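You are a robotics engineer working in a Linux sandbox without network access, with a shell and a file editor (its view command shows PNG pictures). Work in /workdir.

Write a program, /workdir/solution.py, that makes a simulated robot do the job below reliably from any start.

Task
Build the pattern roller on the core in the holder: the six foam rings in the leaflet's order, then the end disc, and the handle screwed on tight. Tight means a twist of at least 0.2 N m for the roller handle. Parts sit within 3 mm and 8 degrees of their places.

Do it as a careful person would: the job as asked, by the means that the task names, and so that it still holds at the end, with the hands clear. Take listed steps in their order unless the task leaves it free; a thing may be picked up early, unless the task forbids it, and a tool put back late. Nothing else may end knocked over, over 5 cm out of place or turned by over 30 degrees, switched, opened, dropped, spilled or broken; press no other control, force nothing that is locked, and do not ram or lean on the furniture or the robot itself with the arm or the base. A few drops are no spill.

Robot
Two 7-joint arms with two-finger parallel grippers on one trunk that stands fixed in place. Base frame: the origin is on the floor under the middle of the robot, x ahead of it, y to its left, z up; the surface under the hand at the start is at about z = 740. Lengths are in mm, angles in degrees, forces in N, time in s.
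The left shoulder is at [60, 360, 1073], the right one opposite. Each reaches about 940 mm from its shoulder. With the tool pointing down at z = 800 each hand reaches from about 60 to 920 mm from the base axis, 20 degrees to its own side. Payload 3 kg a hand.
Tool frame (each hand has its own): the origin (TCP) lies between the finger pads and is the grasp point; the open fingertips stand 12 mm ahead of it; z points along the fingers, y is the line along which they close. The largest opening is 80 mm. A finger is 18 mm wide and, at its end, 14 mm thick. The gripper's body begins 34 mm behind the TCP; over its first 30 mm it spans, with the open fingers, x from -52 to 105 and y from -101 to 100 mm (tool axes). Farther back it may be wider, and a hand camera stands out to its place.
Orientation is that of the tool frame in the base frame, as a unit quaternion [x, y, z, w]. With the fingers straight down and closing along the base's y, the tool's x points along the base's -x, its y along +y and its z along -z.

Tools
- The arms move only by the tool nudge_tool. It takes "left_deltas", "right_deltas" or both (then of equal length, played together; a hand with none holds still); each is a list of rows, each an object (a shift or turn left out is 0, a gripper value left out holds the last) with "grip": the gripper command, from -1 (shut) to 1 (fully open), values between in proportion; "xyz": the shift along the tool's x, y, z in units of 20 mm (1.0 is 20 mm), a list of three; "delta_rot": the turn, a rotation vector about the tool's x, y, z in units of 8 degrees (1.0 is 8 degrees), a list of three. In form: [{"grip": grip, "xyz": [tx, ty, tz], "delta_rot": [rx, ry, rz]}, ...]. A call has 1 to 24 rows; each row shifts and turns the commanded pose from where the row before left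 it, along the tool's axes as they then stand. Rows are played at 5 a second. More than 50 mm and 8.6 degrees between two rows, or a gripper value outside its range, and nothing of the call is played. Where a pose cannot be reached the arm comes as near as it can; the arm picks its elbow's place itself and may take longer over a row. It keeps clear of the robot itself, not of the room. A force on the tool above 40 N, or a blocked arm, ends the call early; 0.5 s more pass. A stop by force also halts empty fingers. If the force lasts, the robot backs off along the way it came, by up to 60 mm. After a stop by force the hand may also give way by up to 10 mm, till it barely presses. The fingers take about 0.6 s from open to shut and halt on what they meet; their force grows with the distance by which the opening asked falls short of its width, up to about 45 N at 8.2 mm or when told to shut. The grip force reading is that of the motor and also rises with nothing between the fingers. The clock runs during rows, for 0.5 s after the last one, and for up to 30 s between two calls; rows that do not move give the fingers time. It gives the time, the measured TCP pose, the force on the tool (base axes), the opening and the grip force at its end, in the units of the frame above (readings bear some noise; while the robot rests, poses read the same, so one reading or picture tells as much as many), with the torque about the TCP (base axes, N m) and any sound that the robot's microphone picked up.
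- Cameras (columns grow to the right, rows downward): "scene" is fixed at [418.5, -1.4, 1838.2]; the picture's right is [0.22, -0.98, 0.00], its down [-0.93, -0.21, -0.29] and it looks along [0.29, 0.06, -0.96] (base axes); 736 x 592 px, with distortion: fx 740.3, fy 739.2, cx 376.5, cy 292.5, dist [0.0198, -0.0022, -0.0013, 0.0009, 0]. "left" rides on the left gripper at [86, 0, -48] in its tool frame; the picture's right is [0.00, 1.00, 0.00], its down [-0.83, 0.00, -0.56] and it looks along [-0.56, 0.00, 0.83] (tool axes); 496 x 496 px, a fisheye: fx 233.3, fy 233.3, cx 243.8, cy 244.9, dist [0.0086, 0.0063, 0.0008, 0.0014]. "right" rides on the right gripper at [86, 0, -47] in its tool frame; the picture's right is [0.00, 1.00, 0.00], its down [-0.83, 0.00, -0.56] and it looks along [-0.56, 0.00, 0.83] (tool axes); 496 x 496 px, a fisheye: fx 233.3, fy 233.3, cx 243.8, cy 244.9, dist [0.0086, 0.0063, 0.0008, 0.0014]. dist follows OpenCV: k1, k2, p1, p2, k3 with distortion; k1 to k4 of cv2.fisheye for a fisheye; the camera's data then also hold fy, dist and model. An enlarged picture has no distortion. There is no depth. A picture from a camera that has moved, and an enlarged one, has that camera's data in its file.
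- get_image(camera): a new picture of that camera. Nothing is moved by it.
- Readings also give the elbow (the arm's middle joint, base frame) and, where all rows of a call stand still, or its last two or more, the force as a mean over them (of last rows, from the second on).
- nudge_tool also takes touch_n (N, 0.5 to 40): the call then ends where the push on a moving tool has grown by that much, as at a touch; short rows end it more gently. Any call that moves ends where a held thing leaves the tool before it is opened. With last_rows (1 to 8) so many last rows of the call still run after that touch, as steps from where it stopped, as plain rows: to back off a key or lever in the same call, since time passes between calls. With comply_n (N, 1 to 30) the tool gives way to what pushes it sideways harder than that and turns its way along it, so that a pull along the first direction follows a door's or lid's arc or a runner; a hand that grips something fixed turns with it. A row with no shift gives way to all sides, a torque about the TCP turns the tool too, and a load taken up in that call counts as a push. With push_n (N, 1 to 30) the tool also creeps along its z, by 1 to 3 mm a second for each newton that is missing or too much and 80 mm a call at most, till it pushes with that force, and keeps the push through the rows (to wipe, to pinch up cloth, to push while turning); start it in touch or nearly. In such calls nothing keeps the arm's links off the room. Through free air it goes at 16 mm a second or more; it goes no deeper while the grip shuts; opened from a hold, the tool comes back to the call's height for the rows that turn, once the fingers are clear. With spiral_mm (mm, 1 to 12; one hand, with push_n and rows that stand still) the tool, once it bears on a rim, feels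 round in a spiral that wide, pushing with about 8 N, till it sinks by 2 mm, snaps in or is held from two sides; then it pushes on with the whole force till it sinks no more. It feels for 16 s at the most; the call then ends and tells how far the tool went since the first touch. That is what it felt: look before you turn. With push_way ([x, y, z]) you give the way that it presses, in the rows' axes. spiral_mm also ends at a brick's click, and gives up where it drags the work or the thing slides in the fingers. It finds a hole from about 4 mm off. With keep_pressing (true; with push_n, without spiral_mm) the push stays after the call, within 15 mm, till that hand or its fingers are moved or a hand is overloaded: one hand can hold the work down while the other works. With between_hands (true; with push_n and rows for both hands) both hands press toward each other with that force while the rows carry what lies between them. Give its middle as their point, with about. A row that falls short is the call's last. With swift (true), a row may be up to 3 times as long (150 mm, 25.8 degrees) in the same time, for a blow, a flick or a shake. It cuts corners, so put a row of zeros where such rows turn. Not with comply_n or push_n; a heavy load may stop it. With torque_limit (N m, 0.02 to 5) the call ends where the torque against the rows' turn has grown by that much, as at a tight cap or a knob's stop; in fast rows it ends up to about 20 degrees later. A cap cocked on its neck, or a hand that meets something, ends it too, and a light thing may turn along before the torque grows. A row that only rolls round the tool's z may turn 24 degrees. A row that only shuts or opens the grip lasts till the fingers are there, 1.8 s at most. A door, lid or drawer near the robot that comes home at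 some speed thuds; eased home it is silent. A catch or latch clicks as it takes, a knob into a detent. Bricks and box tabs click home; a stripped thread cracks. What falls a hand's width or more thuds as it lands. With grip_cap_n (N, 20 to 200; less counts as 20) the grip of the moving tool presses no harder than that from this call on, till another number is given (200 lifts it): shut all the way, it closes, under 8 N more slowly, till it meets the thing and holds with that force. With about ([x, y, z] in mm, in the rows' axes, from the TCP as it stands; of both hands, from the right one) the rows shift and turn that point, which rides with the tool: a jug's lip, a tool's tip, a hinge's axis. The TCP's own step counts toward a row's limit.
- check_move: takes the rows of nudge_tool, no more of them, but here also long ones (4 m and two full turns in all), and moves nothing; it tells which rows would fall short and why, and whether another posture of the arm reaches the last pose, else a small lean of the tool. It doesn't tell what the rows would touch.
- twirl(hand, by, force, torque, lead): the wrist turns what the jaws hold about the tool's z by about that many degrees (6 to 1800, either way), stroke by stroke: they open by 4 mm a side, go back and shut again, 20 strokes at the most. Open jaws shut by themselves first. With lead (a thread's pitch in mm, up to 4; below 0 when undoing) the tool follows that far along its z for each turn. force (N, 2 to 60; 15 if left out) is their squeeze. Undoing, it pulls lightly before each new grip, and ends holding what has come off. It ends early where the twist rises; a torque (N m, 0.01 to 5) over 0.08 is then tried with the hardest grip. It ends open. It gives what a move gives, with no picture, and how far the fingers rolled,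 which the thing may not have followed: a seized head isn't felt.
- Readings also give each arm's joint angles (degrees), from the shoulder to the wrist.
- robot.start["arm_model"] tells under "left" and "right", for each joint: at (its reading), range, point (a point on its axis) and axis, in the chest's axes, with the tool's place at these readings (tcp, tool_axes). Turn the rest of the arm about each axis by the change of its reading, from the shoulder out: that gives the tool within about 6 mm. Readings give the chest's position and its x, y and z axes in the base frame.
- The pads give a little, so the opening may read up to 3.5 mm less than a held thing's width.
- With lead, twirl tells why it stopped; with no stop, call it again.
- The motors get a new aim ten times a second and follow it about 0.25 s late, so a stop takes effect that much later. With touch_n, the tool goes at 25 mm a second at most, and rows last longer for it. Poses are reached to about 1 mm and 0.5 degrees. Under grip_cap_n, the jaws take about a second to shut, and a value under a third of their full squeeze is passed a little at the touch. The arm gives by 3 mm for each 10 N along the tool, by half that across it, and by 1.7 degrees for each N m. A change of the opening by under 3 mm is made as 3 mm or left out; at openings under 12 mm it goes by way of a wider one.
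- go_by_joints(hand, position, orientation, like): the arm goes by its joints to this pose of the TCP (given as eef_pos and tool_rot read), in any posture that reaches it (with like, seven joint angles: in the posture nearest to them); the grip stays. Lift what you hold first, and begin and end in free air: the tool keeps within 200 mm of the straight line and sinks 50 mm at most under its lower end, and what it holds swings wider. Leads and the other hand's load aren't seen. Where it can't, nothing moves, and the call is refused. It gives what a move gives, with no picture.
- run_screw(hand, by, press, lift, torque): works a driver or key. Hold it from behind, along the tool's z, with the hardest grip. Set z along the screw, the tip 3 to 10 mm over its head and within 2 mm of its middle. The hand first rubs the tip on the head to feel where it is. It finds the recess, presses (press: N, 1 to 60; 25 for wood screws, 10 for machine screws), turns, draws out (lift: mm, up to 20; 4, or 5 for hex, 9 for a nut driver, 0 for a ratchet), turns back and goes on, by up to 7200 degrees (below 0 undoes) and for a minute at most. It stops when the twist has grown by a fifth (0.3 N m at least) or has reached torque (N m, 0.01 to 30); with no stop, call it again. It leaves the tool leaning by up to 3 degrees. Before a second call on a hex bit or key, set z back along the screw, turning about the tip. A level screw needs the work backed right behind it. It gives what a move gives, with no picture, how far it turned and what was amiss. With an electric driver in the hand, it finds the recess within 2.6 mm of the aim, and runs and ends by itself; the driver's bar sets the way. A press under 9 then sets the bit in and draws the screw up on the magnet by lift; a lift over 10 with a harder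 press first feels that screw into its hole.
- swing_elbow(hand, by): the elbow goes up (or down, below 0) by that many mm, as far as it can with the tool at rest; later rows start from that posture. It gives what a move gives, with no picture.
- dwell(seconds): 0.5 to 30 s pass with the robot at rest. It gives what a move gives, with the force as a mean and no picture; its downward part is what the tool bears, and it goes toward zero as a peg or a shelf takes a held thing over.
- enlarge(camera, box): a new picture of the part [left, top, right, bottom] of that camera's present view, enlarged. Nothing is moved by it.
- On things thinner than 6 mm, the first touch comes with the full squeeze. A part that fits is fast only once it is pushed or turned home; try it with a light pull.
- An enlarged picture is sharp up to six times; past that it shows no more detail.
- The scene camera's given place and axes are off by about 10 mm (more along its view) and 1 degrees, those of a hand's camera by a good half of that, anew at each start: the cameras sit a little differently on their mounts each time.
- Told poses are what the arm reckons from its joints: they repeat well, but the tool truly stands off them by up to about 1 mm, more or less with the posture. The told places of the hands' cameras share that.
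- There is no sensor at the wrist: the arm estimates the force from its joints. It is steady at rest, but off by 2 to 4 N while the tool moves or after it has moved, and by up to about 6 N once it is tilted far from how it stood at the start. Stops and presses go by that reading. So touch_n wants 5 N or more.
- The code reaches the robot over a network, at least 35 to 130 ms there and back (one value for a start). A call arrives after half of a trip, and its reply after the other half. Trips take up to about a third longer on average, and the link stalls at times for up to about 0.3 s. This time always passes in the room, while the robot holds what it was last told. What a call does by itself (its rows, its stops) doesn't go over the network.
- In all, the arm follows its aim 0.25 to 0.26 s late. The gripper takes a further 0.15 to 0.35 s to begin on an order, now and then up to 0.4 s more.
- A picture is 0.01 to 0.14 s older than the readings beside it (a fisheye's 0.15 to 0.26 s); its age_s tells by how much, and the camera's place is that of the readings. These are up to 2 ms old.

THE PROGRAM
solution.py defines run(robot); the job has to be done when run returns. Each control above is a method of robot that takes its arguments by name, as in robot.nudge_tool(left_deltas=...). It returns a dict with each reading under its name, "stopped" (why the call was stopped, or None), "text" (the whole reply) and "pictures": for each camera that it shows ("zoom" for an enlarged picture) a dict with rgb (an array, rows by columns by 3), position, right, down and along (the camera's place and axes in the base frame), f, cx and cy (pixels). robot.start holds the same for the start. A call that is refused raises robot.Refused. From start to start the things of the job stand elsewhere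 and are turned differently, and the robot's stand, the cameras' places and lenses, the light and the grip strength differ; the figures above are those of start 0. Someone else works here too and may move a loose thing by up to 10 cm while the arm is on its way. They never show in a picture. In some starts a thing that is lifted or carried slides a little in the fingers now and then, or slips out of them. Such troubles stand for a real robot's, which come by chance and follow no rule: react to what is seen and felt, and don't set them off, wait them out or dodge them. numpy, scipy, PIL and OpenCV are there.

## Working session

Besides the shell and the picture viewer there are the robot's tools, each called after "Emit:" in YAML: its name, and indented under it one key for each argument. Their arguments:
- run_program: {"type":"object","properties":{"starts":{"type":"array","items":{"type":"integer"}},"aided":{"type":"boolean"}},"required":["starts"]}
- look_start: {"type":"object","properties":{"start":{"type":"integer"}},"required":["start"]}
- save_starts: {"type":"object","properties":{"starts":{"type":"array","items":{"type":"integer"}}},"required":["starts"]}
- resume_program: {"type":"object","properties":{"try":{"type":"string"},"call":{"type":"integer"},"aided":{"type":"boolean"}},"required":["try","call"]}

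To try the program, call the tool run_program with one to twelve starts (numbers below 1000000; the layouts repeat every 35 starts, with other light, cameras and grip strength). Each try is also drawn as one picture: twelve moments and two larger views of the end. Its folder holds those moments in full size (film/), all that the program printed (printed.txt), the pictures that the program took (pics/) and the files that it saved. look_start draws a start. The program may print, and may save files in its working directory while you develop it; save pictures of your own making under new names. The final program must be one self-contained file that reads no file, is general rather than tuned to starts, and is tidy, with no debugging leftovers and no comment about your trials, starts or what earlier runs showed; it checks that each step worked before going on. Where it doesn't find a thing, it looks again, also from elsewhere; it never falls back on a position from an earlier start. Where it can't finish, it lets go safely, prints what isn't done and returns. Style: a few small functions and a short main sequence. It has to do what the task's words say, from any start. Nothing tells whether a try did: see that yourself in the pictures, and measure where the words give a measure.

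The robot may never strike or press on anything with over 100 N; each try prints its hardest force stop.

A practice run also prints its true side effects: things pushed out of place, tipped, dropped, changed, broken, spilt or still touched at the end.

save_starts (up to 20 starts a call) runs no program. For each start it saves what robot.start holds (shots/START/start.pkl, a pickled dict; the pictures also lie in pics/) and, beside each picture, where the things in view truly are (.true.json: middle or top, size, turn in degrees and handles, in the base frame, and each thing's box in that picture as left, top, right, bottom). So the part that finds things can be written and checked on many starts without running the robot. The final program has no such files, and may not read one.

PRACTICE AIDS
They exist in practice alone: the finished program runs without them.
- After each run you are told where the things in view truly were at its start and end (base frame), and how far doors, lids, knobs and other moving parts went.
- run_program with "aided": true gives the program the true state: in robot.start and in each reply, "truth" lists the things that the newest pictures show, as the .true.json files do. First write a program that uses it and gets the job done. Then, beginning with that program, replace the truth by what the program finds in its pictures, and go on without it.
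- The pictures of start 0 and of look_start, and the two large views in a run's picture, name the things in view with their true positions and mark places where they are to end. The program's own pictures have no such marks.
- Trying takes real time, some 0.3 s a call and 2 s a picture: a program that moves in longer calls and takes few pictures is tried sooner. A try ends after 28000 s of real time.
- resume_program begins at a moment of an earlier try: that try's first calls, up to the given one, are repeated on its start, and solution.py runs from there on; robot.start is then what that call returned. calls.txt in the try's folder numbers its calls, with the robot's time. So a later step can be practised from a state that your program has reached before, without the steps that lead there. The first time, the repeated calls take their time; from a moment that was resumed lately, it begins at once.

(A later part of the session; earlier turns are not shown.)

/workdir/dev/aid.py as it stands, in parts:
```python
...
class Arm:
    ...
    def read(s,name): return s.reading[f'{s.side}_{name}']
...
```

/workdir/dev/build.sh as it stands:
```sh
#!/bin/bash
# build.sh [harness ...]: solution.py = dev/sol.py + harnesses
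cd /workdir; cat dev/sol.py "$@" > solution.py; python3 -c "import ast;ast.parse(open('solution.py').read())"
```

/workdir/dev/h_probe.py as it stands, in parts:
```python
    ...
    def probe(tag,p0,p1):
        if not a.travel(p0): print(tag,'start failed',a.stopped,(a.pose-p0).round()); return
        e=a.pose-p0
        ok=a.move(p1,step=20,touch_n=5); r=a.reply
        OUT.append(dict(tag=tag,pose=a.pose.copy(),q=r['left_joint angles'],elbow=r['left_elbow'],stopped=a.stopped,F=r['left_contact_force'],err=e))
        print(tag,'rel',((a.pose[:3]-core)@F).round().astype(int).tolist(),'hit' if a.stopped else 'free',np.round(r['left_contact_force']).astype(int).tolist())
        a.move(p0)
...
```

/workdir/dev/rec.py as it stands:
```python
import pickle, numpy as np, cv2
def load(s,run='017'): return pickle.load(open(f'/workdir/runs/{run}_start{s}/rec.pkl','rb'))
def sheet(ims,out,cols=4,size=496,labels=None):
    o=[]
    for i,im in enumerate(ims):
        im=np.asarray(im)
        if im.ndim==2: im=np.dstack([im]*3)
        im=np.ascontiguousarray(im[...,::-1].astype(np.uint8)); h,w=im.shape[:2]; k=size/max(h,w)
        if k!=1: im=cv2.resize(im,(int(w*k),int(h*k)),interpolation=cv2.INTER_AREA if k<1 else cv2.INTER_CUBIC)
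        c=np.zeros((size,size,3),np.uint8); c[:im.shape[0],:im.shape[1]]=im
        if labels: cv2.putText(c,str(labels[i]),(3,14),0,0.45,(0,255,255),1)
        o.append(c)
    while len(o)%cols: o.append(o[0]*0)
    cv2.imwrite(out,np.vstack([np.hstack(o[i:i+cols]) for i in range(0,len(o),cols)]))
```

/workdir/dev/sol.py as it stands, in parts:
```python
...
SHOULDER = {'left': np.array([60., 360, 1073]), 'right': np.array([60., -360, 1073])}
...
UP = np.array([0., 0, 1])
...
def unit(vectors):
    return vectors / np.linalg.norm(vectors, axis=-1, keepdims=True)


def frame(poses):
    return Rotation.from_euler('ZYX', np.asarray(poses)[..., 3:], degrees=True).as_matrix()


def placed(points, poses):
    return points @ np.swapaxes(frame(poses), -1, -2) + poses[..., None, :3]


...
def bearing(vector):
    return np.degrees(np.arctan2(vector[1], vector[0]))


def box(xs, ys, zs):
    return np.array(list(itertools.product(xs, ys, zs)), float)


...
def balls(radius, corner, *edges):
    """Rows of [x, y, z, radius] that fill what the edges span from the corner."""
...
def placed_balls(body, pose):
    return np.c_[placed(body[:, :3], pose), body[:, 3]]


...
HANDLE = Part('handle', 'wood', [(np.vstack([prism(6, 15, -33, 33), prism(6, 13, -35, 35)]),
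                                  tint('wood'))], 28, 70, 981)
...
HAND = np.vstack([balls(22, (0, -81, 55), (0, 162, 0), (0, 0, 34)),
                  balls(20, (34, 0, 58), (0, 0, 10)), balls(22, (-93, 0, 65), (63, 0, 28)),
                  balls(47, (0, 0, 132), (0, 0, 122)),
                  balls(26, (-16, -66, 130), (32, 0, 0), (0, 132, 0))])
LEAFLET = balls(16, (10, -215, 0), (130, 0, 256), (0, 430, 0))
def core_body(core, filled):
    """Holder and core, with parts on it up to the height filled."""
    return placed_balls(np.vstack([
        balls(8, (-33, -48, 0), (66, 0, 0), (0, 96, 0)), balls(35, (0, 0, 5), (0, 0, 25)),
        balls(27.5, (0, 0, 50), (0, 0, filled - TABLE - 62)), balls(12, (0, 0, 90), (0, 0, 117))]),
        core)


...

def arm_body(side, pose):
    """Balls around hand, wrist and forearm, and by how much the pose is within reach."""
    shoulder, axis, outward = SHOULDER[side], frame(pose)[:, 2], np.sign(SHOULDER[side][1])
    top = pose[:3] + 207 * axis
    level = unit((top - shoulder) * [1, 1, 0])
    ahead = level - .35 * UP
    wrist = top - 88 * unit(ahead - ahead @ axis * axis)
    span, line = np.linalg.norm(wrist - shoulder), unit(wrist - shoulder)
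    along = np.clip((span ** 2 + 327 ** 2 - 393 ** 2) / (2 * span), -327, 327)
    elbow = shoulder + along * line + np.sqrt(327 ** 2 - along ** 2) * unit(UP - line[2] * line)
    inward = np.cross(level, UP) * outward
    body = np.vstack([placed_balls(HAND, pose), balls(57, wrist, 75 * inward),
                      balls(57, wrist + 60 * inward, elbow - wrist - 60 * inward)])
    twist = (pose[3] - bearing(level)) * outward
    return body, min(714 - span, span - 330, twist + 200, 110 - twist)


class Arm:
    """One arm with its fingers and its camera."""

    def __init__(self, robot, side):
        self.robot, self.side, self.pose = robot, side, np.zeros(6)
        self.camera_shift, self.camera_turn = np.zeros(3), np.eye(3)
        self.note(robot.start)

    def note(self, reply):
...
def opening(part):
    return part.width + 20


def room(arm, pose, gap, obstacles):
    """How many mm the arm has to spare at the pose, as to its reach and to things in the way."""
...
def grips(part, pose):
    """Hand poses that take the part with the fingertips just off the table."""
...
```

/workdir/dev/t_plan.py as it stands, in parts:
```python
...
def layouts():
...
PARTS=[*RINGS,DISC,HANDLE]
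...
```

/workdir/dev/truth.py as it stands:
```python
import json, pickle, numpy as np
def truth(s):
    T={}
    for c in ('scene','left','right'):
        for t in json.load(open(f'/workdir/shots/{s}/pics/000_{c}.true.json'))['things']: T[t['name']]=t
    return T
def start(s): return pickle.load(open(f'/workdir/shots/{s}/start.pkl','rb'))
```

```bash
cd /workdir; cat > dev/fk.py <<'E'
import pickle,numpy as np
from scipy.spatial.transform import Rotation as Ro
def fk(am,q,chest=np.array([0,0,1073.])):
    R=np.eye(3); t=np.zeros(3); P=[];A=[]
    for a,p,ax,qq in zip(am['at'],am['point'],am['axis'],q):
        p=R@np.array(p)+t; ax=R@np.array(ax); ax/=np.linalg.norm(ax); P.append(p+chest);A.append(ax)
        r=Ro.from_rotvec(ax*np.radians(qq-a)).as_matrix()
        R=r@R; t=r@(t-p)+p
    return np.array(P),np.array(A),R@np.array(am['tcp'])+t+chest,np.array(am['tool_axes'])@R.T
E
python3 - <<'E'
import sys; sys.path.insert(0,'dev')
from fk import *
np.set_printoptions(suppress=True,precision=1,linewidth=200)
O=pickle.load(open('runs/018_start22/probe.pkl','rb'))
am=pickle.load(open('shots/22/start.pkl','rb'))['arm_model']['left']
for o in O[:20]:
    P,A,tcp,ax=fk(am,o['q'])
    d=o['pose'][:3]-tcp; P=P+d
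    W=P[4]; f=-A[4]; n=A[5]; u=np.cross(n,f)
    tip=np.array([660,200,957.]); sh=np.array([660,200,941.]); lo=np.array([660,200,900.])
    loc=lambda p:np.array([(p-W)@f,(p-W)@n,(p-W)@u])
    print(o['tag'].ljust(12),'fkerr',d,'W',W,'f',f.round(2)*100,'n',n.round(2)*100,'tip',loc(tip),'941',loc(sh),'900',loc(lo),'hit' if o['stopped'] else 'free')
E
```

```text
out90        fkerr [-0.3 -0.3  0.3] W [603.8 284.2 935.8] f [ 48. -14. -87.] n [28. 96.  0.] tip [ 20.3 -65.3 -77.6] 941 [ 34.1 -65.3 -69.6] 900 [ 69.6 -65.4 -49.1] hit
in90         fkerr [ 0.  -0.4  0.4] W [587.9 198.5 950.4] f [ 47. -23. -85.] n [78. 57. 28.] tip [ 28.   58.6 -31.9] 941 [ 41.7  54.2 -24.8] 900 [76.6 42.8 -6.6] hit
out130       fkerr [-0.2  0.  -0.2] W [644.1 328.5 936.5] f [ 56. -15. -81.] n [33. 94.  6.] tip [  11.1 -114.4  -63. ] 941 [  24.1 -115.4  -53.7] 900 [  57.4 -117.9  -29.9] hit
in130        fkerr [-0.7 -1.2 -0.4] W [624.8 150.9 943.9] f [ 53. -33. -78.] n [75. 61. 25.] tip [-7.5 59.7 13.8] 941 [ 4.9 55.7 23. ] 900 [36.8 45.3 46.5] hit
out170       fkerr [-0.1  0.4 -0.4] W [695.7 327.3 938.7] f [ 68. -20. -71.] n [33. 94.  5.] tip [ -12.4 -130.8  -23.8] 941 [  -1.  -131.7  -12.5] 900 [  28.  -133.9   16.4] hit
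in170        fkerr [-0.2  0.3 -0.8] W [659.8 144.5 941.4] f [ 60. -39. -70.] n [69. 69. 21.] tip [-32.2  41.7  23.4] 941 [-21.   38.3  34.3] 900 [ 7.9 29.7 62.1] hit
out205       fkerr [0.3 0.5 0.2] W [728.7 310.9 937.7] f [ 76. -23. -61.] n [32. 95.  5.] tip [ -38.9 -126.    -1.9] 941 [ -29.1 -126.8   10.7] 900 [  -4.  -128.8   43. ] hit
in205        fkerr [0.3 0.5 0.2] W [705.4 156.4 940.6] f [ 70. -40. -59.] n [58. 80. 15.] tip [-59.  11.  25.] 941 [-49.6   8.6  37.7] 900 [-25.6   2.6  70.4] hit
down90,-30   fkerr [-0.5 -0.3  0.2] W [ 660.9  182.  1002.9] f [ 66. -28. -70.] n [39. 92.  0.] tip [26.3 16.2 38.5] 941 [37.4 16.1 50. ] 900 [65.9 16.  79.5] hit
down90,0     fkerr [-0.1  0.1  0.5] W [ 667.3  208.7 1004.3] f [ 67. -26. -70.] n [36. 93. -0.] tip [ 30.2 -10.6  36.6] 941 [ 41.3 -10.5  48.1] 900 [ 69.8 -10.3  77.6] hit
down90,30    fkerr [-0.   0.   0.7] W [ 673.1  234.6 1005.5] f [ 68. -23. -69.] n [33. 94.  0.] tip [ 32.8 -37.2  35.6] 941 [ 43.9 -37.2  47.1] 900 [ 72.4 -37.3  76.6] hit
down90,60    fkerr [-0.2  0.4 -0.2] W [ 681.4  259.5 1006.7] f [ 70. -21. -68.] n [29. 96.  0.] tip [ 31.6 -63.3  38.2] 941 [ 42.6 -63.4  49.8] 900 [ 70.6 -63.5  79.8] hit
down90,90    fkerr [0.5 0.1 0.6] W [ 687.5  285.3 1007.4] f [ 71. -19. -68.] n [25. 97. -0.] tip [ 30.7 -89.5  40.3] 941 [ 41.5 -89.4  52.1] 900 [ 69.4 -89.4  82.2] hit
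down90,115   fkerr [-0.4  0.6  0.3] W [691.7 309.4 990.4] f [ 71. -16. -69.] n [22. 97.  0.] tip [  18.4 -113.7   28.5] 941 [  29.4 -113.7   40.1] 900 [  57.6 -113.7   69.9] free
down130,-30  fkerr [ 0.3  0.1 -0.2] W [691.9 157.2 984.6] f [ 76. -18. -63.] n [23. 97.  0.] tip [-14.5  34.2  47.2] 941 [-4.4 34.2 59.6] 900 [21.4 34.2 91.5] free
down130,0    fkerr [ 0.3 -0.4 -0. ] W [698.9 184.4 985.1] f [ 76. -15. -63.] n [19. 98. -1.] tip [-14.1   8.4  47.7] 941 [-4.   8.5 60.1] 900 [21.9  8.7 91.9] free
down130,30   fkerr [-0.3 -1.  -0.3] W [706.7 208.9 985.7] f [ 77. -11. -63.] n [14. 99. -0.] tip [-17.1 -15.6  50.5] 941 [ -7.1 -15.6  63. ] 900 [ 18.6 -15.5  95. ] free
down130,60   fkerr [0.5 0.6 0.8] W [714.5 232.9 986.5] f [ 78.  -8. -62.] n [11. 99.  1.] tip [-21.6 -38.9  54.2] 941 [-11.7 -39.1  66.8] 900 [ 13.6 -39.3  99. ] free
down130,90   fkerr [0.3 0.5 0.7] W [721.7 260.1 985.5] f [ 79.  -5. -61.] n [  6. 100.  -0.] tip [-28.2 -63.7  58.1] 941 [-18.4 -63.7  70.8] 900 [  6.7 -63.5 103.2] free
down130,115  fkerr [-0.5 -0.4 -0.6] W [727.1 281.2 984. ] f [ 80.  -3. -60.] n [  3. 100.  -0.] tip [-35.  -83.1  60.7] 941 [-25.4 -83.1  73.5] 900 [ -0.7 -82.9 106.2] free
```

```bash
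cd /workdir; python3 - <<'E'
import re
s=open('dev/sol.py').read()
a=s.index("def arm_body"); b=s.index("class Arm:")
s=s[:a]+'''def arm_body(side, pose):
    """Balls around hand, wrist and forearm, and by how much the pose is within reach."""
    shoulder, axes, outward = SHOULDER[side], frame(pose), np.sign(SHOULDER[side][1])
    wrist = top = pose[:3] + 207 * axes[:, 2]
    for _ in range(4):
        span, level = np.linalg.norm(wrist - shoulder), unit((wrist - shoulder) * [1, 1, 0])
        bend = np.arccos(min(1, (span ** 2 + 393 ** 2 - 327 ** 2) / (2 * 393 * span)))
        slope = np.arcsin((shoulder - wrist)[2] / span) + bend + .21
        forearm = level * np.cos(slope) - UP * np.sin(slope)
        ahead = unit(axes[:, :2] @ ((forearm + .1 * level) @ axes[:, :2]))
        wrist = top - 88 * ahead
    cap = 76 * outward * np.cross(ahead, axes[:, 2])
    body = np.vstack([placed_balls(HAND, pose), balls(50, top, wrist - top), balls(50, wrist, cap),
                      balls(50, wrist + cap, -250 * forearm - cap)])
    twist = -bearing(ahead @ axes) * outward
    twist += 360 * round(((pose[3] - bearing(level)) * outward - twist) / 360)
    return body, min(716 - span, span - 330, twist + 200, 110 - twist), wrist,twist


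'''+s[b:]
open('dev/sol.py','w').write(s)
E
python3 - <<'E'
import sys; sys.path.insert(0,'/workdir/dev')
from fk import *
from sol import *
np.set_printoptions(suppress=True,precision=1,linewidth=200)
O=pickle.load(open('/workdir/runs/018_start22/probe.pkl','rb'))
am=pickle.load(open('/workdir/shots/22/start.pkl','rb'))['arm_model']['left']
core=core_body(np.array([660,200,740,0,0,0.]),828)
for o in O:
    P,A,tcp,ax=fk(am,o['q'])
    body,sl,w,tw=arm_body('left',o['pose'])
    D=cdist(body[:,:3],core[:,:3])-body[:,3:]-core[:,3]
    i=D.min(1).argmin()
    print(o['tag'].ljust(14),'dW',(w-P[4]),'q7',round(o['q'][6]),round(tw),'clear %.0f'%D.min(),'hand' if i<len(HAND) else 'wrist',i,'hit' if o['stopped'] else 'free')
E
```

```text
out90          dW [ -3.9 -27.2   2. ] q7 -178 -196 clear -16 hand 58 hit
in90           dW [-24.1 -26.9  -7.1] q7 -139 -163 clear -21 hand 52 hit
out130         dW [ -5.4 -34.6   0.9] q7 -173 -196 clear -35 wrist 64 hit
in130          dW [-20.8 -25.3  -6.1] q7 -143 -164 clear 30 wrist 61 hit
out170         dW [ -5.1 -31.2   0.7] q7 -174 -195 clear -25 wrist 64 hit
in170          dW [-17.9 -25.1  -4.9] q7 -149 -169 clear 21 wrist 61 hit
out205         dW [ -4.5 -25.7   0.6] q7 -174 -192 clear -17 wrist 66 hit
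in205          dW [-11.7 -21.8  -2.1] q7 -158 -175 clear 12 wrist 61 hit
down90,-30     dW [-3.  -8.5  0.4] q7 -172 -178 clear -0 wrist 61 hit
down90,0       dW [-2.9 -9.2  0.5] q7 -174 -180 clear -5 wrist 61 hit
down90,30      dW [-2.7 -9.9  0.6] q7 -176 -183 clear -2 wrist 63 hit
down90,60      dW [ -2.2 -10.   -0.2] q7 -178 -185 clear 0 wrist 63 hit
down90,90      dW [ -1.8 -10.6   0.4] q7 -180 -187 clear 0 wrist 64 hit
down90,115     dW [ -2.1 -10.7   0.3] q7 -182 -189 clear -8 wrist 64 free
down130,-30    dW [ 1.9  5.8 -0.3] q7 -1 2 clear 0 wrist 61 free
down130,0      dW [ 1.5  5.3 -0.2] q7 -4 0 clear -6 wrist 61 free
down130,30     dW [ 1.3  5.5 -0.1] q7 -7 -3 clear -2 wrist 63 free
down130,60     dW [1.1 7.1 0.7] q7 -8 -4 clear -0 wrist 63 free
down130,90     dW [1.1 7.  0.6] q7 -11 -7 clear 3 wrist 64 free
down130,115    dW [ 0.3  6.2 -0.6] q7 -13 -9 clear 10 wrist 64 free
body885,-180   dW [-0.6 -1.9  0.3] q7 -179 -180 clear -18 hand 29 hit
body885,-150   dW [-1.3 -3.7 -0.8] q7 -147 -150 clear -6 hand 15 free
body885,-120   dW [-1.7 -4.7 -0.3] q7 -116 -120 clear -7 hand 18 hit
body885,-90    dW [-1.7 -4.8 -0.1] q7 -86 -90 clear -8 hand 24 hit
body885,-60    dW [-3.  -7.6 -0.6] q7 -55 -60 clear -9 hand 18 hit
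body885,-30    dW [-2.8 -7.4 -0.5] q7 -25 -30 clear 15 hand 27 hit
body885,0      dW [-3.  -9.6  0.4] q7 6 0 clear -8 hand 27 hit
body885,30     dW [ -3.4 -10.5   0.6] q7 37 30 clear -9 hand 27 hit
body885,60     dW [ -4.4 -11.9  -0.2] q7 68 60 clear -8 hand 6 hit
body885,90     dW [ -3.5 -10.2   0.3] q7 97 90 clear -7 hand 0 hit
body812,-180   dW [-0.2  0.3 -0.3] q7 -180 -180 clear -11 hand 29 hit
body812,-150   dW [-0.7 -1.8  0.2] q7 -148 -150 clear -9 hand 42 hit
body812,-120   dW [-1.4 -4.   0.3] q7 -117 -120 clear -13 hand 44 hit
body812,-90    dW [-2.3 -6.5 -0.3] q7 -85 -90 clear -7 hand 26 hit
body812,-60    dW [-3.4 -8.8 -0.3] q7 -54 -60 clear -14 hand 58 hit
body812,-30    dW [ -3.9 -10.9  -0.5] q7 -22 -30 clear -6 hand 56 hit
body812,0      dW [ -4.7 -11.9  -0.2] q7 8 0 clear -6 hand 28 hit
body812,30     dW [ -5.  -13.8   0. ] q7 39 30 clear -11 hand 54 hit
body812,60     dW [ -6.5 -16.4   0.2] q7 71 60 clear -24 hand 53 hit
body812,90     dW [ -7.6 -18.2  -0.6] q7 102 90 clear -5 hand 0 hit
```

```bash
cd /workdir; sed -i 's/110 - twist), wrist,twist/110 - twist)/' dev/sol.py; cat > dev/t_hard.py <<'E'
import sys; sys.path.insert(0,'dev')
from t_plan import *
import sol
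sol.LEANS=(0,-10,10,-20,20,-30,30,40,-40,48)
Ls=layouts()
for s,(core,L,bare,P) in enumerate(Ls):
    for k in range(8):
        d=P[k][:2]-core[:2]
        if np.hypot(*d)>260 or d[0]<-20: continue
        part=PARTS[k]
        ob=np.vstack([placed_balls(LEAFLET,L)]+[[*p[:2],743,36 if j>5 else 30] for j,p in enumerate(P) if j>k]+[core_body(core,part.seat-part.height/2)])
        res=[]
        for arm in arms:
            R_=[(round(room(arm,g,opening(part),ob)),-abs(int(g[4])),int(g[4]),int(g[3])) for g in grips(part,P[k])]
            R_.sort(reverse=True); b=R_[0]; g=np.r_[0,0,0,b[3],b[2],0]
            H=bearing(P[k][:3]-SHOULDER[arm.side])
            res.append((arm.side[0],b[0],'lean',b[2],'yaw-H',int(b[3]-H),'n>8:',sum(r[0]>8 for r in R_)))
        if max(r[1] for r in res)<15: print(s,part.name,core[:2],d.round(),*res,flush=True)
E
time python3 dev/t_hard.py
```

```text
0 purple ring [710.  50.] [143.  -4.] ('l', -7, 'lean', 48, 'yaw-H', 132, 'n>8:', 0) ('r', -27, 'lean', 48, 'yaw-H', 183, 'n>8:', 0)
1 end disc [660. 100.] [76. 50.] ('l', 13, 'lean', -30, 'yaw-H', -116, 'n>8:', 4) ('r', -20, 'lean', -20, 'yaw-H', 28, 'n>8:', 0)
4 end disc [660.  50.] [176. -25.] ('l', 3, 'lean', 48, 'yaw-H', 128, 'n>8:', 0) ('r', 3, 'lean', 48, 'yaw-H', -141, 'n>8:', 0)
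5 orange ring [660. 100.] [87. 39.] ('l', 11, 'lean', 30, 'yaw-H', 70, 'n>8:', 1) ('r', -20, 'lean', 40, 'yaw-H', -132, 'n>8:', 0)
5 handle [660. 100.] [170.  78.] ('l', -14, 'lean', -10, 'yaw-H', -55, 'n>8:', 0) ('r', -398, 'lean', 40, 'yaw-H', -103, 'n>8:', 0)
6 red ring [710. 150.] [  9. -87.] ('l', 10, 'lean', 0, 'yaw-H', 97, 'n>8:', 2) ('r', 13, 'lean', -10, 'yaw-H', 70, 'n>8:', 7)
6 end disc [710. 150.] [108. -60.] ('l', -4, 'lean', 40, 'yaw-H', -108, 'n>8:', 0) ('r', -20, 'lean', 48, 'yaw-H', 151, 'n>8:', 0)
7 orange ring [660.   0.] [139.  74.] ('l', 14, 'lean', 30, 'yaw-H', -156, 'n>8:', 8) ('r', -11, 'lean', 48, 'yaw-H', 131, 'n>8:', 0)
8 yellow ring [710.  50.] [117.  28.] ('l', -3, 'lean', 20, 'yaw-H', -168, 'n>8:', 0) ('r', -24, 'lean', 40, 'yaw-H', 161, 'n>8:', 0)
11 orange ring [710. -50.] [104.  33.] ('l', -3, 'lean', 20, 'yaw-H', -166, 'n>8:', 0) ('r', -21, 'lean', -20, 'yaw-H', 52, 'n>8:', 0)
12 green ring [710. 100.] [ 86. -19.] ('l', -8, 'lean', 48, 'yaw-H', 98, 'n>8:', 0) ('r', -7, 'lean', 48, 'yaw-H', -132, 'n>8:', 0)
14 handle [660.   0.] [127. 105.] ('l', 11, 'lean', 20, 'yaw-H', -169, 'n>8:', 4) ('r', -5, 'lean', 48, 'yaw-H', 138, 'n>8:', 0)
15 purple ring [710.  50.] [90. 46.] ('l', 5, 'lean', 40, 'yaw-H', 126, 'n>8:', 0) ('r', -26, 'lean', 30, 'yaw-H', 155, 'n>8:', 0)
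16 green ring [ 660. -100.] [67. 49.] ('l', 3, 'lean', -20, 'yaw-H', -80, 'n>8:', 0) ('r', -3, 'lean', 40, 'yaw-H', 93, 'n>8:', 0)
18 handle [ 690. -150.] [   9. -109.] ('l', -230, 'lean', 40, 'yaw-H', 107, 'n>8:', 0) ('r', 12, 'lean', -10, 'yaw-H', 54, 'n>8:', 6)
19 yellow ring [660.   0.] [201. -29.] ('l', -26, 'lean', 48, 'yaw-H', -183, 'n>8:', 0) ('r', 11, 'lean', 48, 'yaw-H', 178, 'n>8:', 1)
21 blue ring [660. 150.] [ 79. -19.] ('l', 6, 'lean', -20, 'yaw-H', -138, 'n>8:', 0) ('r', -3, 'lean', 40, 'yaw-H', -122, 'n>8:', 0)
22 orange ring [660. 200.] [145.  10.] ('l', 10, 'lean', 40, 'yaw-H', 118, 'n>8:', 2) ('r', -161, 'lean', 48, 'yaw-H', 179, 'n>8:', 0)
22 end disc [660. 200.] [233. -58.] ('l', -2, 'lean', 48, 'yaw-H', -132, 'n>8:', 0) ('r', -259, 'lean', 48, 'yaw-H', 181, 'n>8:', 0)
23 purple ring [660. -50.] [ 71. -49.] ('l', -21, 'lean', -10, 'yaw-H', -37, 'n>8:', 0) ('r', 5, 'lean', -30, 'yaw-H', 116, 'n>8:', 0)
23 handle [660. -50.] [157. -19.] ('l', -166, 'lean', 48, 'yaw-H', -112, 'n>8:', 0) ('r', -27, 'lean', -40, 'yaw-H', 16, 'n>8:', 0)
25 purple ring [710. 150.] [185.  -5.] ('l', -22, 'lean', 40, 'yaw-H', -135, 'n>8:', 0) ('r', -268, 'lean', 48, 'yaw-H', 178, 'n>8:', 0)
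26 orange ring [710.  50.] [157. -69.] ('l', -29, 'lean', 48, 'yaw-H', -177, 'n>8:', 0) ('r', 8, 'lean', 40, 'yaw-H', 184, 'n>8:', 0)
29 purple ring [760.  50.] [ 80. -37.] ('l', -24, 'lean', 20, 'yaw-H', -165, 'n>8:', 0) ('r', -1, 'lean', 48, 'yaw-H', -134, 'n>8:', 0)
32 purple ring [710. 100.] [ 89. -71.] ('l', -8, 'lean', 48, 'yaw-H', -111, 'n>8:', 0) ('r', 9, 'lean', 40, 'yaw-H', -123, 'n>8:', 2)
real	1m29.611s
user	1m28.925s
sys	0m0.089s
```

```bash
cd /workdir; python3 - <<'E'
s=open('dev/t_hard.py').read()
s=s.replace("core_body(core,part.seat-part.height/2)","CB(core)")
s=s.replace("Ls=layouts()","""Ls=layouts()
def CB(core): return placed_balls(np.vstack([balls(8, (-33, -48, 0), (66, 0, 0), (0, 96, 0)), balls(35, (0, 0, 5), (0, 0, 25)),
        balls(27.5, (0, 0, 50), (0, 0, 26)), balls(11, (0, 0, 90), (0, 0, 104)),[[0,0,212,6]]]),core)""")
s=s.replace("R_.sort(reverse=True); b=R_[0];","R_.sort(reverse=True); b=R_[0]; hand=[g for g in grips(part,P[k]) if int(g[4])==b[2] and int(g[3])==b[3]][0]; body,sl=arm_body(arm.side,hand); D=cdist(body[:,:3],ob[:,:3])-body[:,3:]-ob[:,3]; i,j=np.unravel_index(D.argmin(),D.shape);")
s=s.replace("'n>8:',sum(r[0]>8 for r in R_))","'n>8:',sum(r[0]>8 for r in R_),'sl',round(sl),'ball',int(i)-len(HAND),'z',int(ob[j,2]),'r',int(ob[j,3]))")
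open('dev/t_hard2.py','w').write(s)
E
time python3 dev/t_hard2.py
```

```text
0 purple ring [710.  50.] [143.  -4.] ('l', -7, 'lean', 48, 'yaw-H', 132, 'n>8:', 0, 'sl', 7, 'ball', -59, 'z', 782, 'r', 16) ('r', -27, 'lean', 48, 'yaw-H', 183, 'n>8:', 0, 'sl', -2, 'ball', -7, 'z', 816, 'r', 27)
1 end disc [660. 100.] [76. 50.] ('l', 14, 'lean', 30, 'yaw-H', 63, 'n>8:', 10, 'sl', 29, 'ball', -30, 'z', 861, 'r', 11) ('r', -20, 'lean', -20, 'yaw-H', 28, 'n>8:', 0, 'sl', 0, 'ball', 1, 'z', 934, 'r', 11)
4 end disc [660.  50.] [176. -25.] ('l', 8, 'lean', 40, 'yaw-H', 128, 'n>8:', 0, 'sl', 5, 'ball', 7, 'z', 952, 'r', 6) ('r', 12, 'lean', 40, 'yaw-H', 168, 'n>8:', 1, 'sl', 16, 'ball', 5, 'z', 816, 'r', 27)
5 orange ring [660. 100.] [87. 39.] ('l', 11, 'lean', 30, 'yaw-H', 70, 'n>8:', 1, 'sl', 28, 'ball', -32, 'z', 743, 'r', 36) ('r', -20, 'lean', 40, 'yaw-H', -132, 'n>8:', 0, 'sl', 8, 'ball', -58, 'z', 816, 'r', 27)
5 handle [660. 100.] [170.  78.] ('l', -14, 'lean', -10, 'yaw-H', -55, 'n>8:', 0, 'sl', 10, 'ball', -15, 'z', 882, 'r', 16) ('r', -398, 'lean', 40, 'yaw-H', -103, 'n>8:', 0, 'sl', -126, 'ball', -30, 'z', 853, 'r', 16)
6 red ring [710. 150.] [  9. -87.] ('l', 10, 'lean', 0, 'yaw-H', 97, 'n>8:', 2, 'sl', 13, 'ball', -32, 'z', 816, 'r', 27) ('r', 13, 'lean', -10, 'yaw-H', 70, 'n>8:', 7, 'sl', 22, 'ball', -30, 'z', 743, 'r', 30)
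6 end disc [710. 150.] [108. -60.] ('l', -4, 'lean', 40, 'yaw-H', -108, 'n>8:', 0, 'sl', 10, 'ball', -59, 'z', 790, 'r', 27) ('r', -20, 'lean', 48, 'yaw-H', 151, 'n>8:', 0, 'sl', 0, 'ball', -7, 'z', 816, 'r', 27)
8 yellow ring [710.  50.] [117.  28.] ('l', -2, 'lean', 20, 'yaw-H', -168, 'n>8:', 0, 'sl', 35, 'ball', 1, 'z', 934, 'r', 11) ('r', -22, 'lean', 40, 'yaw-H', 181, 'n>8:', 0, 'sl', 2, 'ball', -24, 'z', 892, 'r', 11)
11 orange ring [710. -50.] [104.  33.] ('l', -2, 'lean', 20, 'yaw-H', -166, 'n>8:', 0, 'sl', 9, 'ball', -1, 'z', 871, 'r', 11) ('r', -19, 'lean', -30, 'yaw-H', 22, 'n>8:', 0, 'sl', 37, 'ball', -16, 'z', 861, 'r', 11)
12 green ring [710. 100.] [ 86. -19.] ('l', -8, 'lean', 48, 'yaw-H', 98, 'n>8:', 0, 'sl', 3, 'ball', -35, 'z', 770, 'r', 35) ('r', -7, 'lean', 48, 'yaw-H', -132, 'n>8:', 0, 'sl', 4, 'ball', -59, 'z', 770, 'r', 35)
15 purple ring [710.  50.] [90. 46.] ('l', 5, 'lean', 40, 'yaw-H', 126, 'n>8:', 0, 'sl', 32, 'ball', -35, 'z', 770, 'r', 35) ('r', -25, 'lean', -30, 'yaw-H', 15, 'n>8:', 0, 'sl', 2, 'ball', 0, 'z', 934, 'r', 11)
16 green ring [ 660. -100.] [67. 49.] ('l', 3, 'lean', -10, 'yaw-H', -80, 'n>8:', 0, 'sl', 16, 'ball', 5, 'z', 952, 'r', 6) ('r', -3, 'lean', 40, 'yaw-H', 93, 'n>8:', 0, 'sl', 43, 'ball', -35, 'z', 770, 'r', 35)
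18 handle [ 690. -150.] [   9. -109.] ('l', -230, 'lean', 40, 'yaw-H', 107, 'n>8:', 0, 'sl', -70, 'ball', -36, 'z', 816, 'r', 27) ('r', 13, 'lean', 0, 'yaw-H', 54, 'n>8:', 7, 'sl', 133, 'ball', -1, 'z', 882, 'r', 11)
19 yellow ring [660.   0.] [201. -29.] ('l', -26, 'lean', 48, 'yaw-H', -183, 'n>8:', 0, 'sl', -2, 'ball', 4, 'z', 816, 'r', 27) ('r', 11, 'lean', 48, 'yaw-H', 178, 'n>8:', 1, 'sl', 18, 'ball', 5, 'z', 743, 'r', 36)
21 blue ring [660. 150.] [ 79. -19.] ('l', 9, 'lean', 20, 'yaw-H', 41, 'n>8:', 1, 'sl', 22, 'ball', -30, 'z', 816, 'r', 27) ('r', -3, 'lean', 40, 'yaw-H', -122, 'n>8:', 0, 'sl', 4, 'ball', -59, 'z', 770, 'r', 35)
22 orange ring [660. 200.] [145.  10.] ('l', 10, 'lean', 40, 'yaw-H', 118, 'n>8:', 4, 'sl', 39, 'ball', -35, 'z', 770, 'r', 35) ('r', -161, 'lean', 48, 'yaw-H', 179, 'n>8:', 0, 'sl', -47, 'ball', -7, 'z', 816, 'r', 27)
22 end disc [660. 200.] [233. -58.] ('l', 1, 'lean', 48, 'yaw-H', -132, 'n>8:', 0, 'sl', 0, 'ball', 8, 'z', 902, 'r', 11) ('r', -259, 'lean', 48, 'yaw-H', 181, 'n>8:', 0, 'sl', -80, 'ball', 5, 'z', 816, 'r', 27)
23 purple ring [660. -50.] [ 71. -49.] ('l', -21, 'lean', -10, 'yaw-H', -37, 'n>8:', 0, 'sl', 8, 'ball', 1, 'z', 952, 'r', 6) ('r', 7, 'lean', -20, 'yaw-H', 126, 'n>8:', 0, 'sl', 28, 'ball', 5, 'z', 952, 'r', 6)
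23 handle [660. -50.] [157. -19.] ('l', -166, 'lean', 48, 'yaw-H', -112, 'n>8:', 0, 'sl', -49, 'ball', 2, 'z', 902, 'r', 11) ('r', -27, 'lean', -40, 'yaw-H', 16, 'n>8:', 0, 'sl', 47, 'ball', 4, 'z', 923, 'r', 11)
25 purple ring [710. 150.] [185.  -5.] ('l', -22, 'lean', 40, 'yaw-H', -135, 'n>8:', 0, 'sl', -1, 'ball', 2, 'z', 902, 'r', 11) ('r', -268, 'lean', 48, 'yaw-H', 178, 'n>8:', 0, 'sl', -83, 'ball', 5, 'z', 816, 'r', 27)
26 orange ring [710.  50.] [157. -69.] ('l', -29, 'lean', 48, 'yaw-H', -177, 'n>8:', 0, 'sl', -3, 'ball', -23, 'z', 902, 'r', 11) ('r', 8, 'lean', 40, 'yaw-H', 184, 'n>8:', 0, 'sl', 7, 'ball', -32, 'z', 743, 'r', 36)
29 purple ring [760.  50.] [ 80. -37.] ('l', -24, 'lean', 20, 'yaw-H', -165, 'n>8:', 0, 'sl', -1, 'ball', 1, 'z', 934, 'r', 11) ('r', -1, 'lean', 48, 'yaw-H', -134, 'n>8:', 0, 'sl', 0, 'ball', -59, 'z', 770, 'r', 35)
32 purple ring [710. 100.] [ 89. -71.] ('l', -8, 'lean', 48, 'yaw-H', -111, 'n>8:', 0, 'sl', 11, 'ball', -59, 'z', 770, 'r', 35) ('r', 9, 'lean', 40, 'yaw-H', -123, 'n>8:', 2, 'sl', 8, 'ball', -59, 'z', 770, 'r', 35)
real	1m36.875s
user	1m36.463s
sys	0m0.117s
```

```bash
cd /workdir; cat > dev/t_hard3.py <<'E'
import sys; sys.path.insert(0,'dev')
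from t_plan import *
np.set_printoptions(suppress=True,precision=0)
Ls=layouts()
def CB(core,filled): return placed_balls(np.vstack([balls(7, (-35, -50, 0), (70, 0, 0), (0, 100, 0)), [[0,0,z,33] for z in (0,15,30,40)],
        [[0,0,z,26.5] for z in np.arange(50,filled-740-9,8)], balls(10, (0, 0, 90), (0, 0, 104)),[[0,0,206,5],[0,0,213,4]]]),core)
LEAF=balls(10, (10, -210, 0), (130, 0, 256), (0, 420, 0))
BOXES=np.array([[-20,-101,34,20,101,108],[20,-16,45,52,16,80],[-108,-20,46,-76,20,84],[-80,-16,75,-20,16,110],[-38,0,110,38,90,150]],float)
def seg(P,a,b):
    d=b-a; t=np.clip(((P-a[:,None])*d[:,None]).sum(-1)/(d*d).sum(-1)[:,None],0,1)
    return np.linalg.norm(P-a[:,None]-t[...,None]*d[:,None],axis=-1)
def wrist_of(side,poses,sw=0):
    S=SHOULDER[side]; out=np.sign(S[1]); A=frame(poses); z=A[...,2]; top=poses[:,:3]+207*z; w=top.copy()
    for i in range(8):
        span=np.linalg.norm(w-S,axis=1); line=(w-S)/span[:,None]; up=unit(UP-line*line[:,2:]); lat=np.cross(up,line)*out
        bend=np.arccos(np.minimum(1,(span**2+393**2-327**2)/(2*393*span)))+.21
        f=line*np.cos(bend)[:,None]-np.sin(bend)[:,None]*(up*np.cos(sw)+lat*np.sin(sw))
        pr=f-(f*z).sum(1,keepdims=True)*z; s6=np.linalg.norm(pr,axis=1); ahead=pr/s6[:,None]
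        w=top-88*ahead if i==0 else .5*w+.5*(top-88*ahead)
    tw=-np.degrees(np.arctan2((ahead*A[...,1]).sum(1),(ahead*A[...,0]).sum(1)))*out
    tw=(tw+225)%360-225
    span=np.linalg.norm(w-S,axis=1)
    ok=(span<716)&(tw>-203)&(tw<113)&(s6>.15)
    return A,z,top,w,f,ahead,ok,span,s6
def rooms(side,poses,gap,ob,sw=0):
    out=np.sign(SHOULDER[side][1])
    A,z,top,w,f,ahead,ok,span,s6=wrist_of(side,poses,sw)
    res=np.full(len(poses),-99.); why=np.zeros(len(poses),int); idx=np.flatnonzero(ok)
    for ch in np.array_split(idx,max(1,len(idx)//300)):
        if not len(ch): continue
        P=ob[None,:,:3]; L=(P-poses[ch,None,:3])@A[ch]; L[...,1]*=out
        bx=np.vstack([BOXES,[[-9,gap/2,-12,9,gap/2+12,34],[-9,-gap/2-12,-12,9,-gap/2,34]]])
        D=[np.linalg.norm(np.maximum(np.maximum(b[:3]-L,L-b[3:]),0),axis=-1) for b in bx]
        cap=w[ch]+76*out*np.cross(ahead[ch],z[ch])
        D+=[seg(P,top[ch]-70*z[ch],top[ch]+45*z[ch])-45,seg(P,top[ch],w[ch])-48,seg(P,w[ch],cap)-48,seg(P,cap,w[ch]-260*f[ch])-48]
        D=(np.array(D)-ob[:,3]).min(-1)
        low=np.min([(placed(box(*b.reshape(2,3).T)*[1,out,1],poses[ch])[...,2]).min(1) for b in BOXES[:3]],0)-740
        D=np.vstack([D,np.where(low<2,-50,99),np.minimum(w[ch,2],cap[:,2])-48-740])
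        res[ch]=D.min(0); why[ch]=D.argmin(0)
    return res,why,span,s6
NM='body box cam mount pilot f+ f- l7 l6 wrist fore table wtable'.split()
def cands(part,pose,mode):
    out=[]
    lying=part is HANDLE
    for yaw in ([pose[3]+t+e for t in (0,180) for e in ((0,) if mode==0 else (-30,-15,0,15,30,90))] if lying else range(0,360,6)):
        for lean in range(-40,51,5):
            h=np.array([0,0,0,yaw,lean,0.]); A=frame(h); c,s=np.cos(np.radians(lean)),abs(np.sin(np.radians(lean)))
            for off in ((22,) if mode==0 else (-25,0,25)) if lying else (0,):
                pads=pose[:3]+frame(pose)[:,2]*off
                if mode<2: out.append(np.r_[np.r_[pads[:2],max(pads[2],742+9*(c+s))]+3*A[:,2],h[3:]])
                if mode==1:
                    for dx in (-12,12): out.append(np.r_[np.r_[pads[:2]+dx*unit(A[:2,0]),max(pads[2],742+9*(c+s))]+3*A[:,2],h[3:]])
                if mode==2 and not lying:
                    for sd in (-44,44): out.append(np.r_[np.r_[pads[:2],740+part.height+2]+8*A[:,2]+sd*A[:,1],h[3:]])
    return np.array(out)
if __name__=='__main__':
  for s,(core,L,bare,P) in enumerate(Ls):
    for k in range(8):
        d=P[k][:2]-core[:2]
        if np.hypot(*d)>260 or d[0]<-20: continue
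        part=PARTS[k]
        lf=placed_balls(LEAF,L); lf=lf[np.linalg.norm(lf[:,:2]-P[k][:2],axis=1)<260]
        ob=np.vstack([lf]+[[*p[:2],743,33 if j>6 else 27] for j,p in enumerate(P) if j>k]+[CB(core,part.seat-part.height/2)])
        txt=[]
        for mode,sws in ((0,(0,)),(1,(0,)),(2,(0,)),(0,(-.6,.6))):
            C=cands(part,P[k],mode); best=(-99,)
            if not len(C): txt.append('-'); continue
            for side in SHOULDER:
                for sw in sws:
                    r,why,span,s6=rooms(side,C,80 if mode==2 else part.width+16,ob,sw); i=r.argmax()
                    best=max(best,(round(r[i]),side[0],int(C[i,4]),int((C[i,3]-bearing(P[k][:3]-SHOULDER[side])+180)%360-180),NM[why[i]],int(span[i]),round(float(s6[i]),2),sw))
            if mode==0 and not txt and best[0]>=15: break
            txt.append(' '.join(map(str,best if len(sws)>1 else best[:-1])))
        if txt: print(s,part.name[:6],d.round(),*txt,sep=' | ',flush=True)
E
time python3 dev/t_hard3.py
```

```text
0 | purple | [143.  -4.] | -5 l 45 135 body 708 0.6 | -5 l 40 135 body 703 0.6 | 7 r -35 -9 cam 715 0.38 | -5 l 50 135 body 701 0.45 0.6
5 | orange | [87. 39.] | 8 l 30 71 box 687 0.94 | 13 l 25 77 f+ 674 0.88 | 23 l 40 65 body 683 0.98 | 11 l -5 0 wrist 636 0.71 0.6
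5 | handle | [170.  78.] | 11 l 20 124 body 692 0.7 | 15 l 20 109 l7 711 0.83 | - | 9 l 20 124 fore 697 0.82 -0.6
6 | end di | [108. -60.] | -9 l 50 -106 body 713 0.91 | 13 r 50 -144 body 714 0.51 | 22 l 40 -124 body 714 0.76 | -3 r 50 -150 body 714 0.29 0.6
8 | yellow | [117.  28.] | 6 l -25 2 cam 669 0.33 | 7 l -20 2 l6 668 0.42 | 16 l -20 -99 f- 710 0.93 | 12 l -20 -3 body 686 0.58 0.6
11 | orange | [104.  33.] | 9 l -20 8 l6 705 0.58 | 9 l -20 8 l6 705 0.58 | 17 l 10 -129 wrist 706 0.8 | 10 l -20 8 l6 709 0.68 0.6
12 | green  | [ 86. -19.] | -12 r 50 -132 body 713 0.66 | -1 r 50 -126 f+ 715 0.75 | 10 r -15 -30 body 713 0.74 | -9 l -15 -33 body 674 0.64 0.6
13 | yellow | [126.  -9.] | 10 l 50 101 body 713 0.93 | 18 l 30 95 body 715 0.92 | 33 r 40 -136 body 712 0.64 | 15 r -20 1 wrist 696 0.62 0.6
15 | purple | [90. 46.] | 6 l 30 91 f+ 715 0.93 | 12 l 25 91 f+ 713 0.91 | 37 l -20 -124 wrist 715 0.98 | 10 l -10 7 l7 680 0.73 0.6
16 | green  | [67. 49.] | 10 r -15 -162 l6 708 0.97 | 14 l -15 -94 f- 712 0.9 | 25 l -35 -82 f+ 664 0.83 | 16 r -15 -174 l6 711 0.99 -0.6
18 | handle | [   9. -109.] | 13 r 50 -125 f+ 562 0.65 | 73 r 50 -95 f- 595 0.88 | - | 13 r 50 -125 f+ 556 0.91 -0.6
22 | end di | [233. -58.] | -8 l 45 -135 fore 714 0.63 | 12 l 45 -129 fore 715 0.71 | 31 l 50 -111 fore 713 0.87 | 12 l 40 -135 l6 714 0.57 -0.6
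23 | handle | [157. -19.] | -45 r 50 -163 wrist 688 0.17 | 31 r 50 -133 body 695 0.62 | - | -6 r 35 -163 wrist 679 0.26 0.6
25 | purple | [185.  -5.] | -21 l 45 140 l7 711 0.55 | -17 l 40 140 l7 706 0.55 | -2 l 40 122 l7 697 0.7 | -15 l 45 176 l7 704 0.17 0.6
26 | orange | [157. -69.] | 12 r 35 -178 box 711 0.32 | 13 r 25 -178 body 715 0.55 | 15 r -25 -16 f+ 713 0.57 | 12 r 35 -178 box 714 0.43 0.6
27 | purple | [109.   8.] | 14 r 25 -84 fore 714 0.94 | 23 r 35 -90 body 714 0.95 | 24 r 50 -114 body 708 0.86 | 15 r -25 95 fore 713 0.93 0.6
29 | purple | [ 80. -37.] | -11 r 50 -139 body 712 0.57 | -4 r 50 -133 f+ 712 0.66 | 0 r -20 -37 l7 708 0.68 | -4 r 50 -133 body 714 0.55 0.6
32 | purple | [ 89. -71.] | 14 r -15 -27 l7 715 0.74 | 20 r 50 -117 f+ 713 0.83 | 44 r 50 -135 f+ 715 0.66 | 12 r 50 -117 f+ 714 0.75 0.6
real	1m17.296s
user	1m12.593s
sys	0m3.825s
```

```bash
cd /workdir; cat > dev/t_hard4.py <<'E'
import sys; sys.path.insert(0,'dev')
from t_hard3 import *
CORN=np.vstack([box(*b.reshape(2,3).T) for b in BOXES[:3]])
def cands(part,pose,mode):
    out=[]
    for yaw in range(0,360,6):
        for lean in range(-40,71,5):
          for roll in ((0,) if mode<3 else (-20,-10,10,20)):
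            h=np.array([0,0,0,yaw,lean,roll],float); A=frame(h); c,s=np.cos(np.radians(lean)),abs(np.sin(np.radians(lean)))
            low=742.5-(CORN@A.T)[:,2].min()
            if mode<2:
                for dx in ((0,) if mode==0 else (-12,0,12)):
                    p=np.r_[pose[:2]+dx*unit(A[:2,0]),max(pose[2],742+9*(c+s))]+3*A[:,2]
                    p[2]=max(p[2],low)
                    if p[2]-3*c-9*(c+s)<740+part.height-6: out.append(np.r_[p,h[3:]])
            else:
                for sd in (-44,44):
                    if roll*sd>0: continue
                    p=np.r_[pose[:2],740+part.height+2]+8*A[:,2]+sd*A[:,1]*(1 if True else 0)
                    if p[2]>low: out.append(np.r_[p,h[3:]])
                    if roll:
                        p=np.r_[pose[:2],740+part.height+2]+8*A[:,2]-sd*A[:,1]
                        if p[2]>low: out.append(np.r_[p,h[3:]])
    return np.array(out)
for s,k in ((0,5),(6,6),(12,3),(22,6),(25,5),(29,5),(8,2),(11,1),(5,1),(15,5)):
    core,L,bare,P=Ls[s]; part=PARTS[k]
    for filled in (part.seat-part.height/2,828):
        lf=placed_balls(LEAF,L); lf=lf[np.linalg.norm(lf[:,:2]-P[k][:2],axis=1)<260]
        ob=np.vstack([lf]+[[*p[:2],743,33 if j>6 else 27] for j,p in enumerate(P) if j>k or filled==828 and j!=k]+[CB(core,filled)])
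        txt=[]
        for mode in (0,1,2,3):
            C=cands(part,P[k],mode); best=(-99,)
            for side in SHOULDER:
                RR=[rooms(side,C,80 if mode>=2 else part.width+12,ob,sw) for sw in (0,)]
                r,why,span,s6=RR[0]; i=r.argmax()
                best=max(best,(round(r[i]),side[0],int(C[i,4]),int(C[i,5]),int((C[i,3]-bearing(P[k][:3]-SHOULDER[side])+180)%360-180),NM[why[i]],int(span[i]),round(float(s6[i]),2)))
            txt.append(' '.join(map(str,best)))
        print(s,part.name[:6],int(filled),*txt,sep=' | ',flush=True)
E
time python3 dev/t_hard4.py
```

```text
0 | purple | 918 | -5 l 60 0 135 body 703 0.66 | -2 l -35 0 -50 body 711 0.7 | 0 l 45 0 105 body 714 0.9 | 10 l 35 -10 87 f+ 715 0.89
0 | purple | 828 | -5 l 60 0 135 body 703 0.66 | 5 r -35 0 8 cam 712 0.37 | 9 l 35 0 -170 pilot 679 0.18 | 25 r 20 -20 128 wrist 706 0.43
6 | end di | 936 | -9 l 50 0 -106 body 713 0.91 | 13 r 50 0 -144 body 714 0.51 | 22 l 40 0 -124 body 714 0.76 | 27 r -20 10 -36 body 714 0.6
6 | end di | 828 | -9 l 50 0 -106 body 713 0.91 | 2 r 45 0 -150 body 711 0.42 | 22 l 25 0 -130 body 715 0.76 | 29 l 15 -10 -160 box 714 0.8
12 | green  | 882 | -4 r 60 0 -132 body 710 0.7 | 7 r 60 0 -132 f+ 704 0.7 | 10 r -15 0 -30 body 713 0.74 | 26 r 0 -20 137 pilot 713 0.75
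12 | green  | 828 | -4 r 60 0 -132 body 710 0.7 | 7 r 60 0 -132 f+ 704 0.7 | 20 r -15 0 -24 body 714 0.74 | 29 r 5 -20 143 pilot 711 0.7
22 | end di | 936 | -8 l 45 0 -135 fore 714 0.63 | 12 l 45 0 -129 fore 715 0.71 | 31 l 50 0 -111 fore 713 0.87 | 35 l 55 -20 -135 fore 715 0.9
22 | end di | 828 | 6 l 35 0 -141 fore 714 0.6 | 11 l -25 0 32 fore 713 0.64 | 24 l -30 0 14 body 715 0.51 | 25 l 35 -10 -171 fore 715 0.5
25 | purple | 918 | -12 l 60 0 146 l7 703 0.5 | -10 l 55 0 146 body 698 0.48 | -2 l 40 0 122 l7 697 0.7 | 1 l 30 10 134 l7 712 0.81
25 | purple | 828 | -11 l 60 0 152 l6 702 0.41 | -10 l 50 0 146 body 699 0.45 | -2 l 40 0 122 l7 697 0.7 | 1 l 30 10 134 l7 712 0.81
29 | purple | 918 | 5 r 60 0 -133 body 714 0.69 | 5 r 60 0 -133 body 714 0.69 | 0 r -20 0 -37 l7 708 0.68 | 26 r -5 -20 124 box 712 0.74
29 | purple | 828 | 5 r 60 0 -133 body 714 0.69 | 5 r 60 0 -133 body 714 0.69 | 12 r -20 0 -31 cam 708 0.66 | 18 r 0 -20 124 body 704 0.65
8 | yellow | 864 | 6 l -25 0 2 cam 669 0.33 | 7 l -20 0 2 l6 668 0.42 | 16 l -20 0 -99 f- 710 0.93 | 16 l -20 10 2 wrist 674 0.49
8 | yellow | 828 | 6 l -25 0 -3 wrist 669 0.33 | 7 l -20 0 2 l6 668 0.42 | 16 l -20 0 -99 f- 710 0.93 | 17 l -25 10 -3 body 665 0.34
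11 | orange | 846 | 9 l -20 0 8 l6 705 0.58 | 9 l -20 0 8 l6 705 0.58 | 17 l 10 0 -129 wrist 706 0.8 | 16 l 15 10 -129 body 678 0.52
11 | orange | 828 | 9 l -20 0 2 body 705 0.57 | 11 l -15 0 8 l6 706 0.66 | 17 l 10 0 -123 box 706 0.81 | 16 l 15 10 -129 body 678 0.52
5 | orange | 846 | 8 l -35 0 -66 body 623 0.67 | 14 l 25 0 77 body 674 0.88 | 23 l 40 0 65 body 683 0.98 | 30 l -20 20 -162 cam 705 0.97
5 | orange | 828 | 9 l 25 0 65 box 686 0.93 | 14 l 25 0 77 body 674 0.88 | 24 l -15 0 17 body 585 0.33 | 33 l -15 20 -162 wrist 687 0.92
15 | purple | 918 | 12 l -35 0 -82 f- 705 0.9 | 18 l -35 0 -82 f- 706 0.9 | 37 l -20 0 -124 wrist 715 0.98 | 41 l 20 -20 31 f- 715 0.97
15 | purple | 828 | 11 l -15 0 7 cam 661 0.5 | 13 l 25 0 91 f+ 713 0.91 | 25 l 10 0 -142 pilot 652 0.61 | 27 l 50 20 109 f+ 712 1.0
real	1m7.244s
user	1m4.167s
sys	0m2.878s
```

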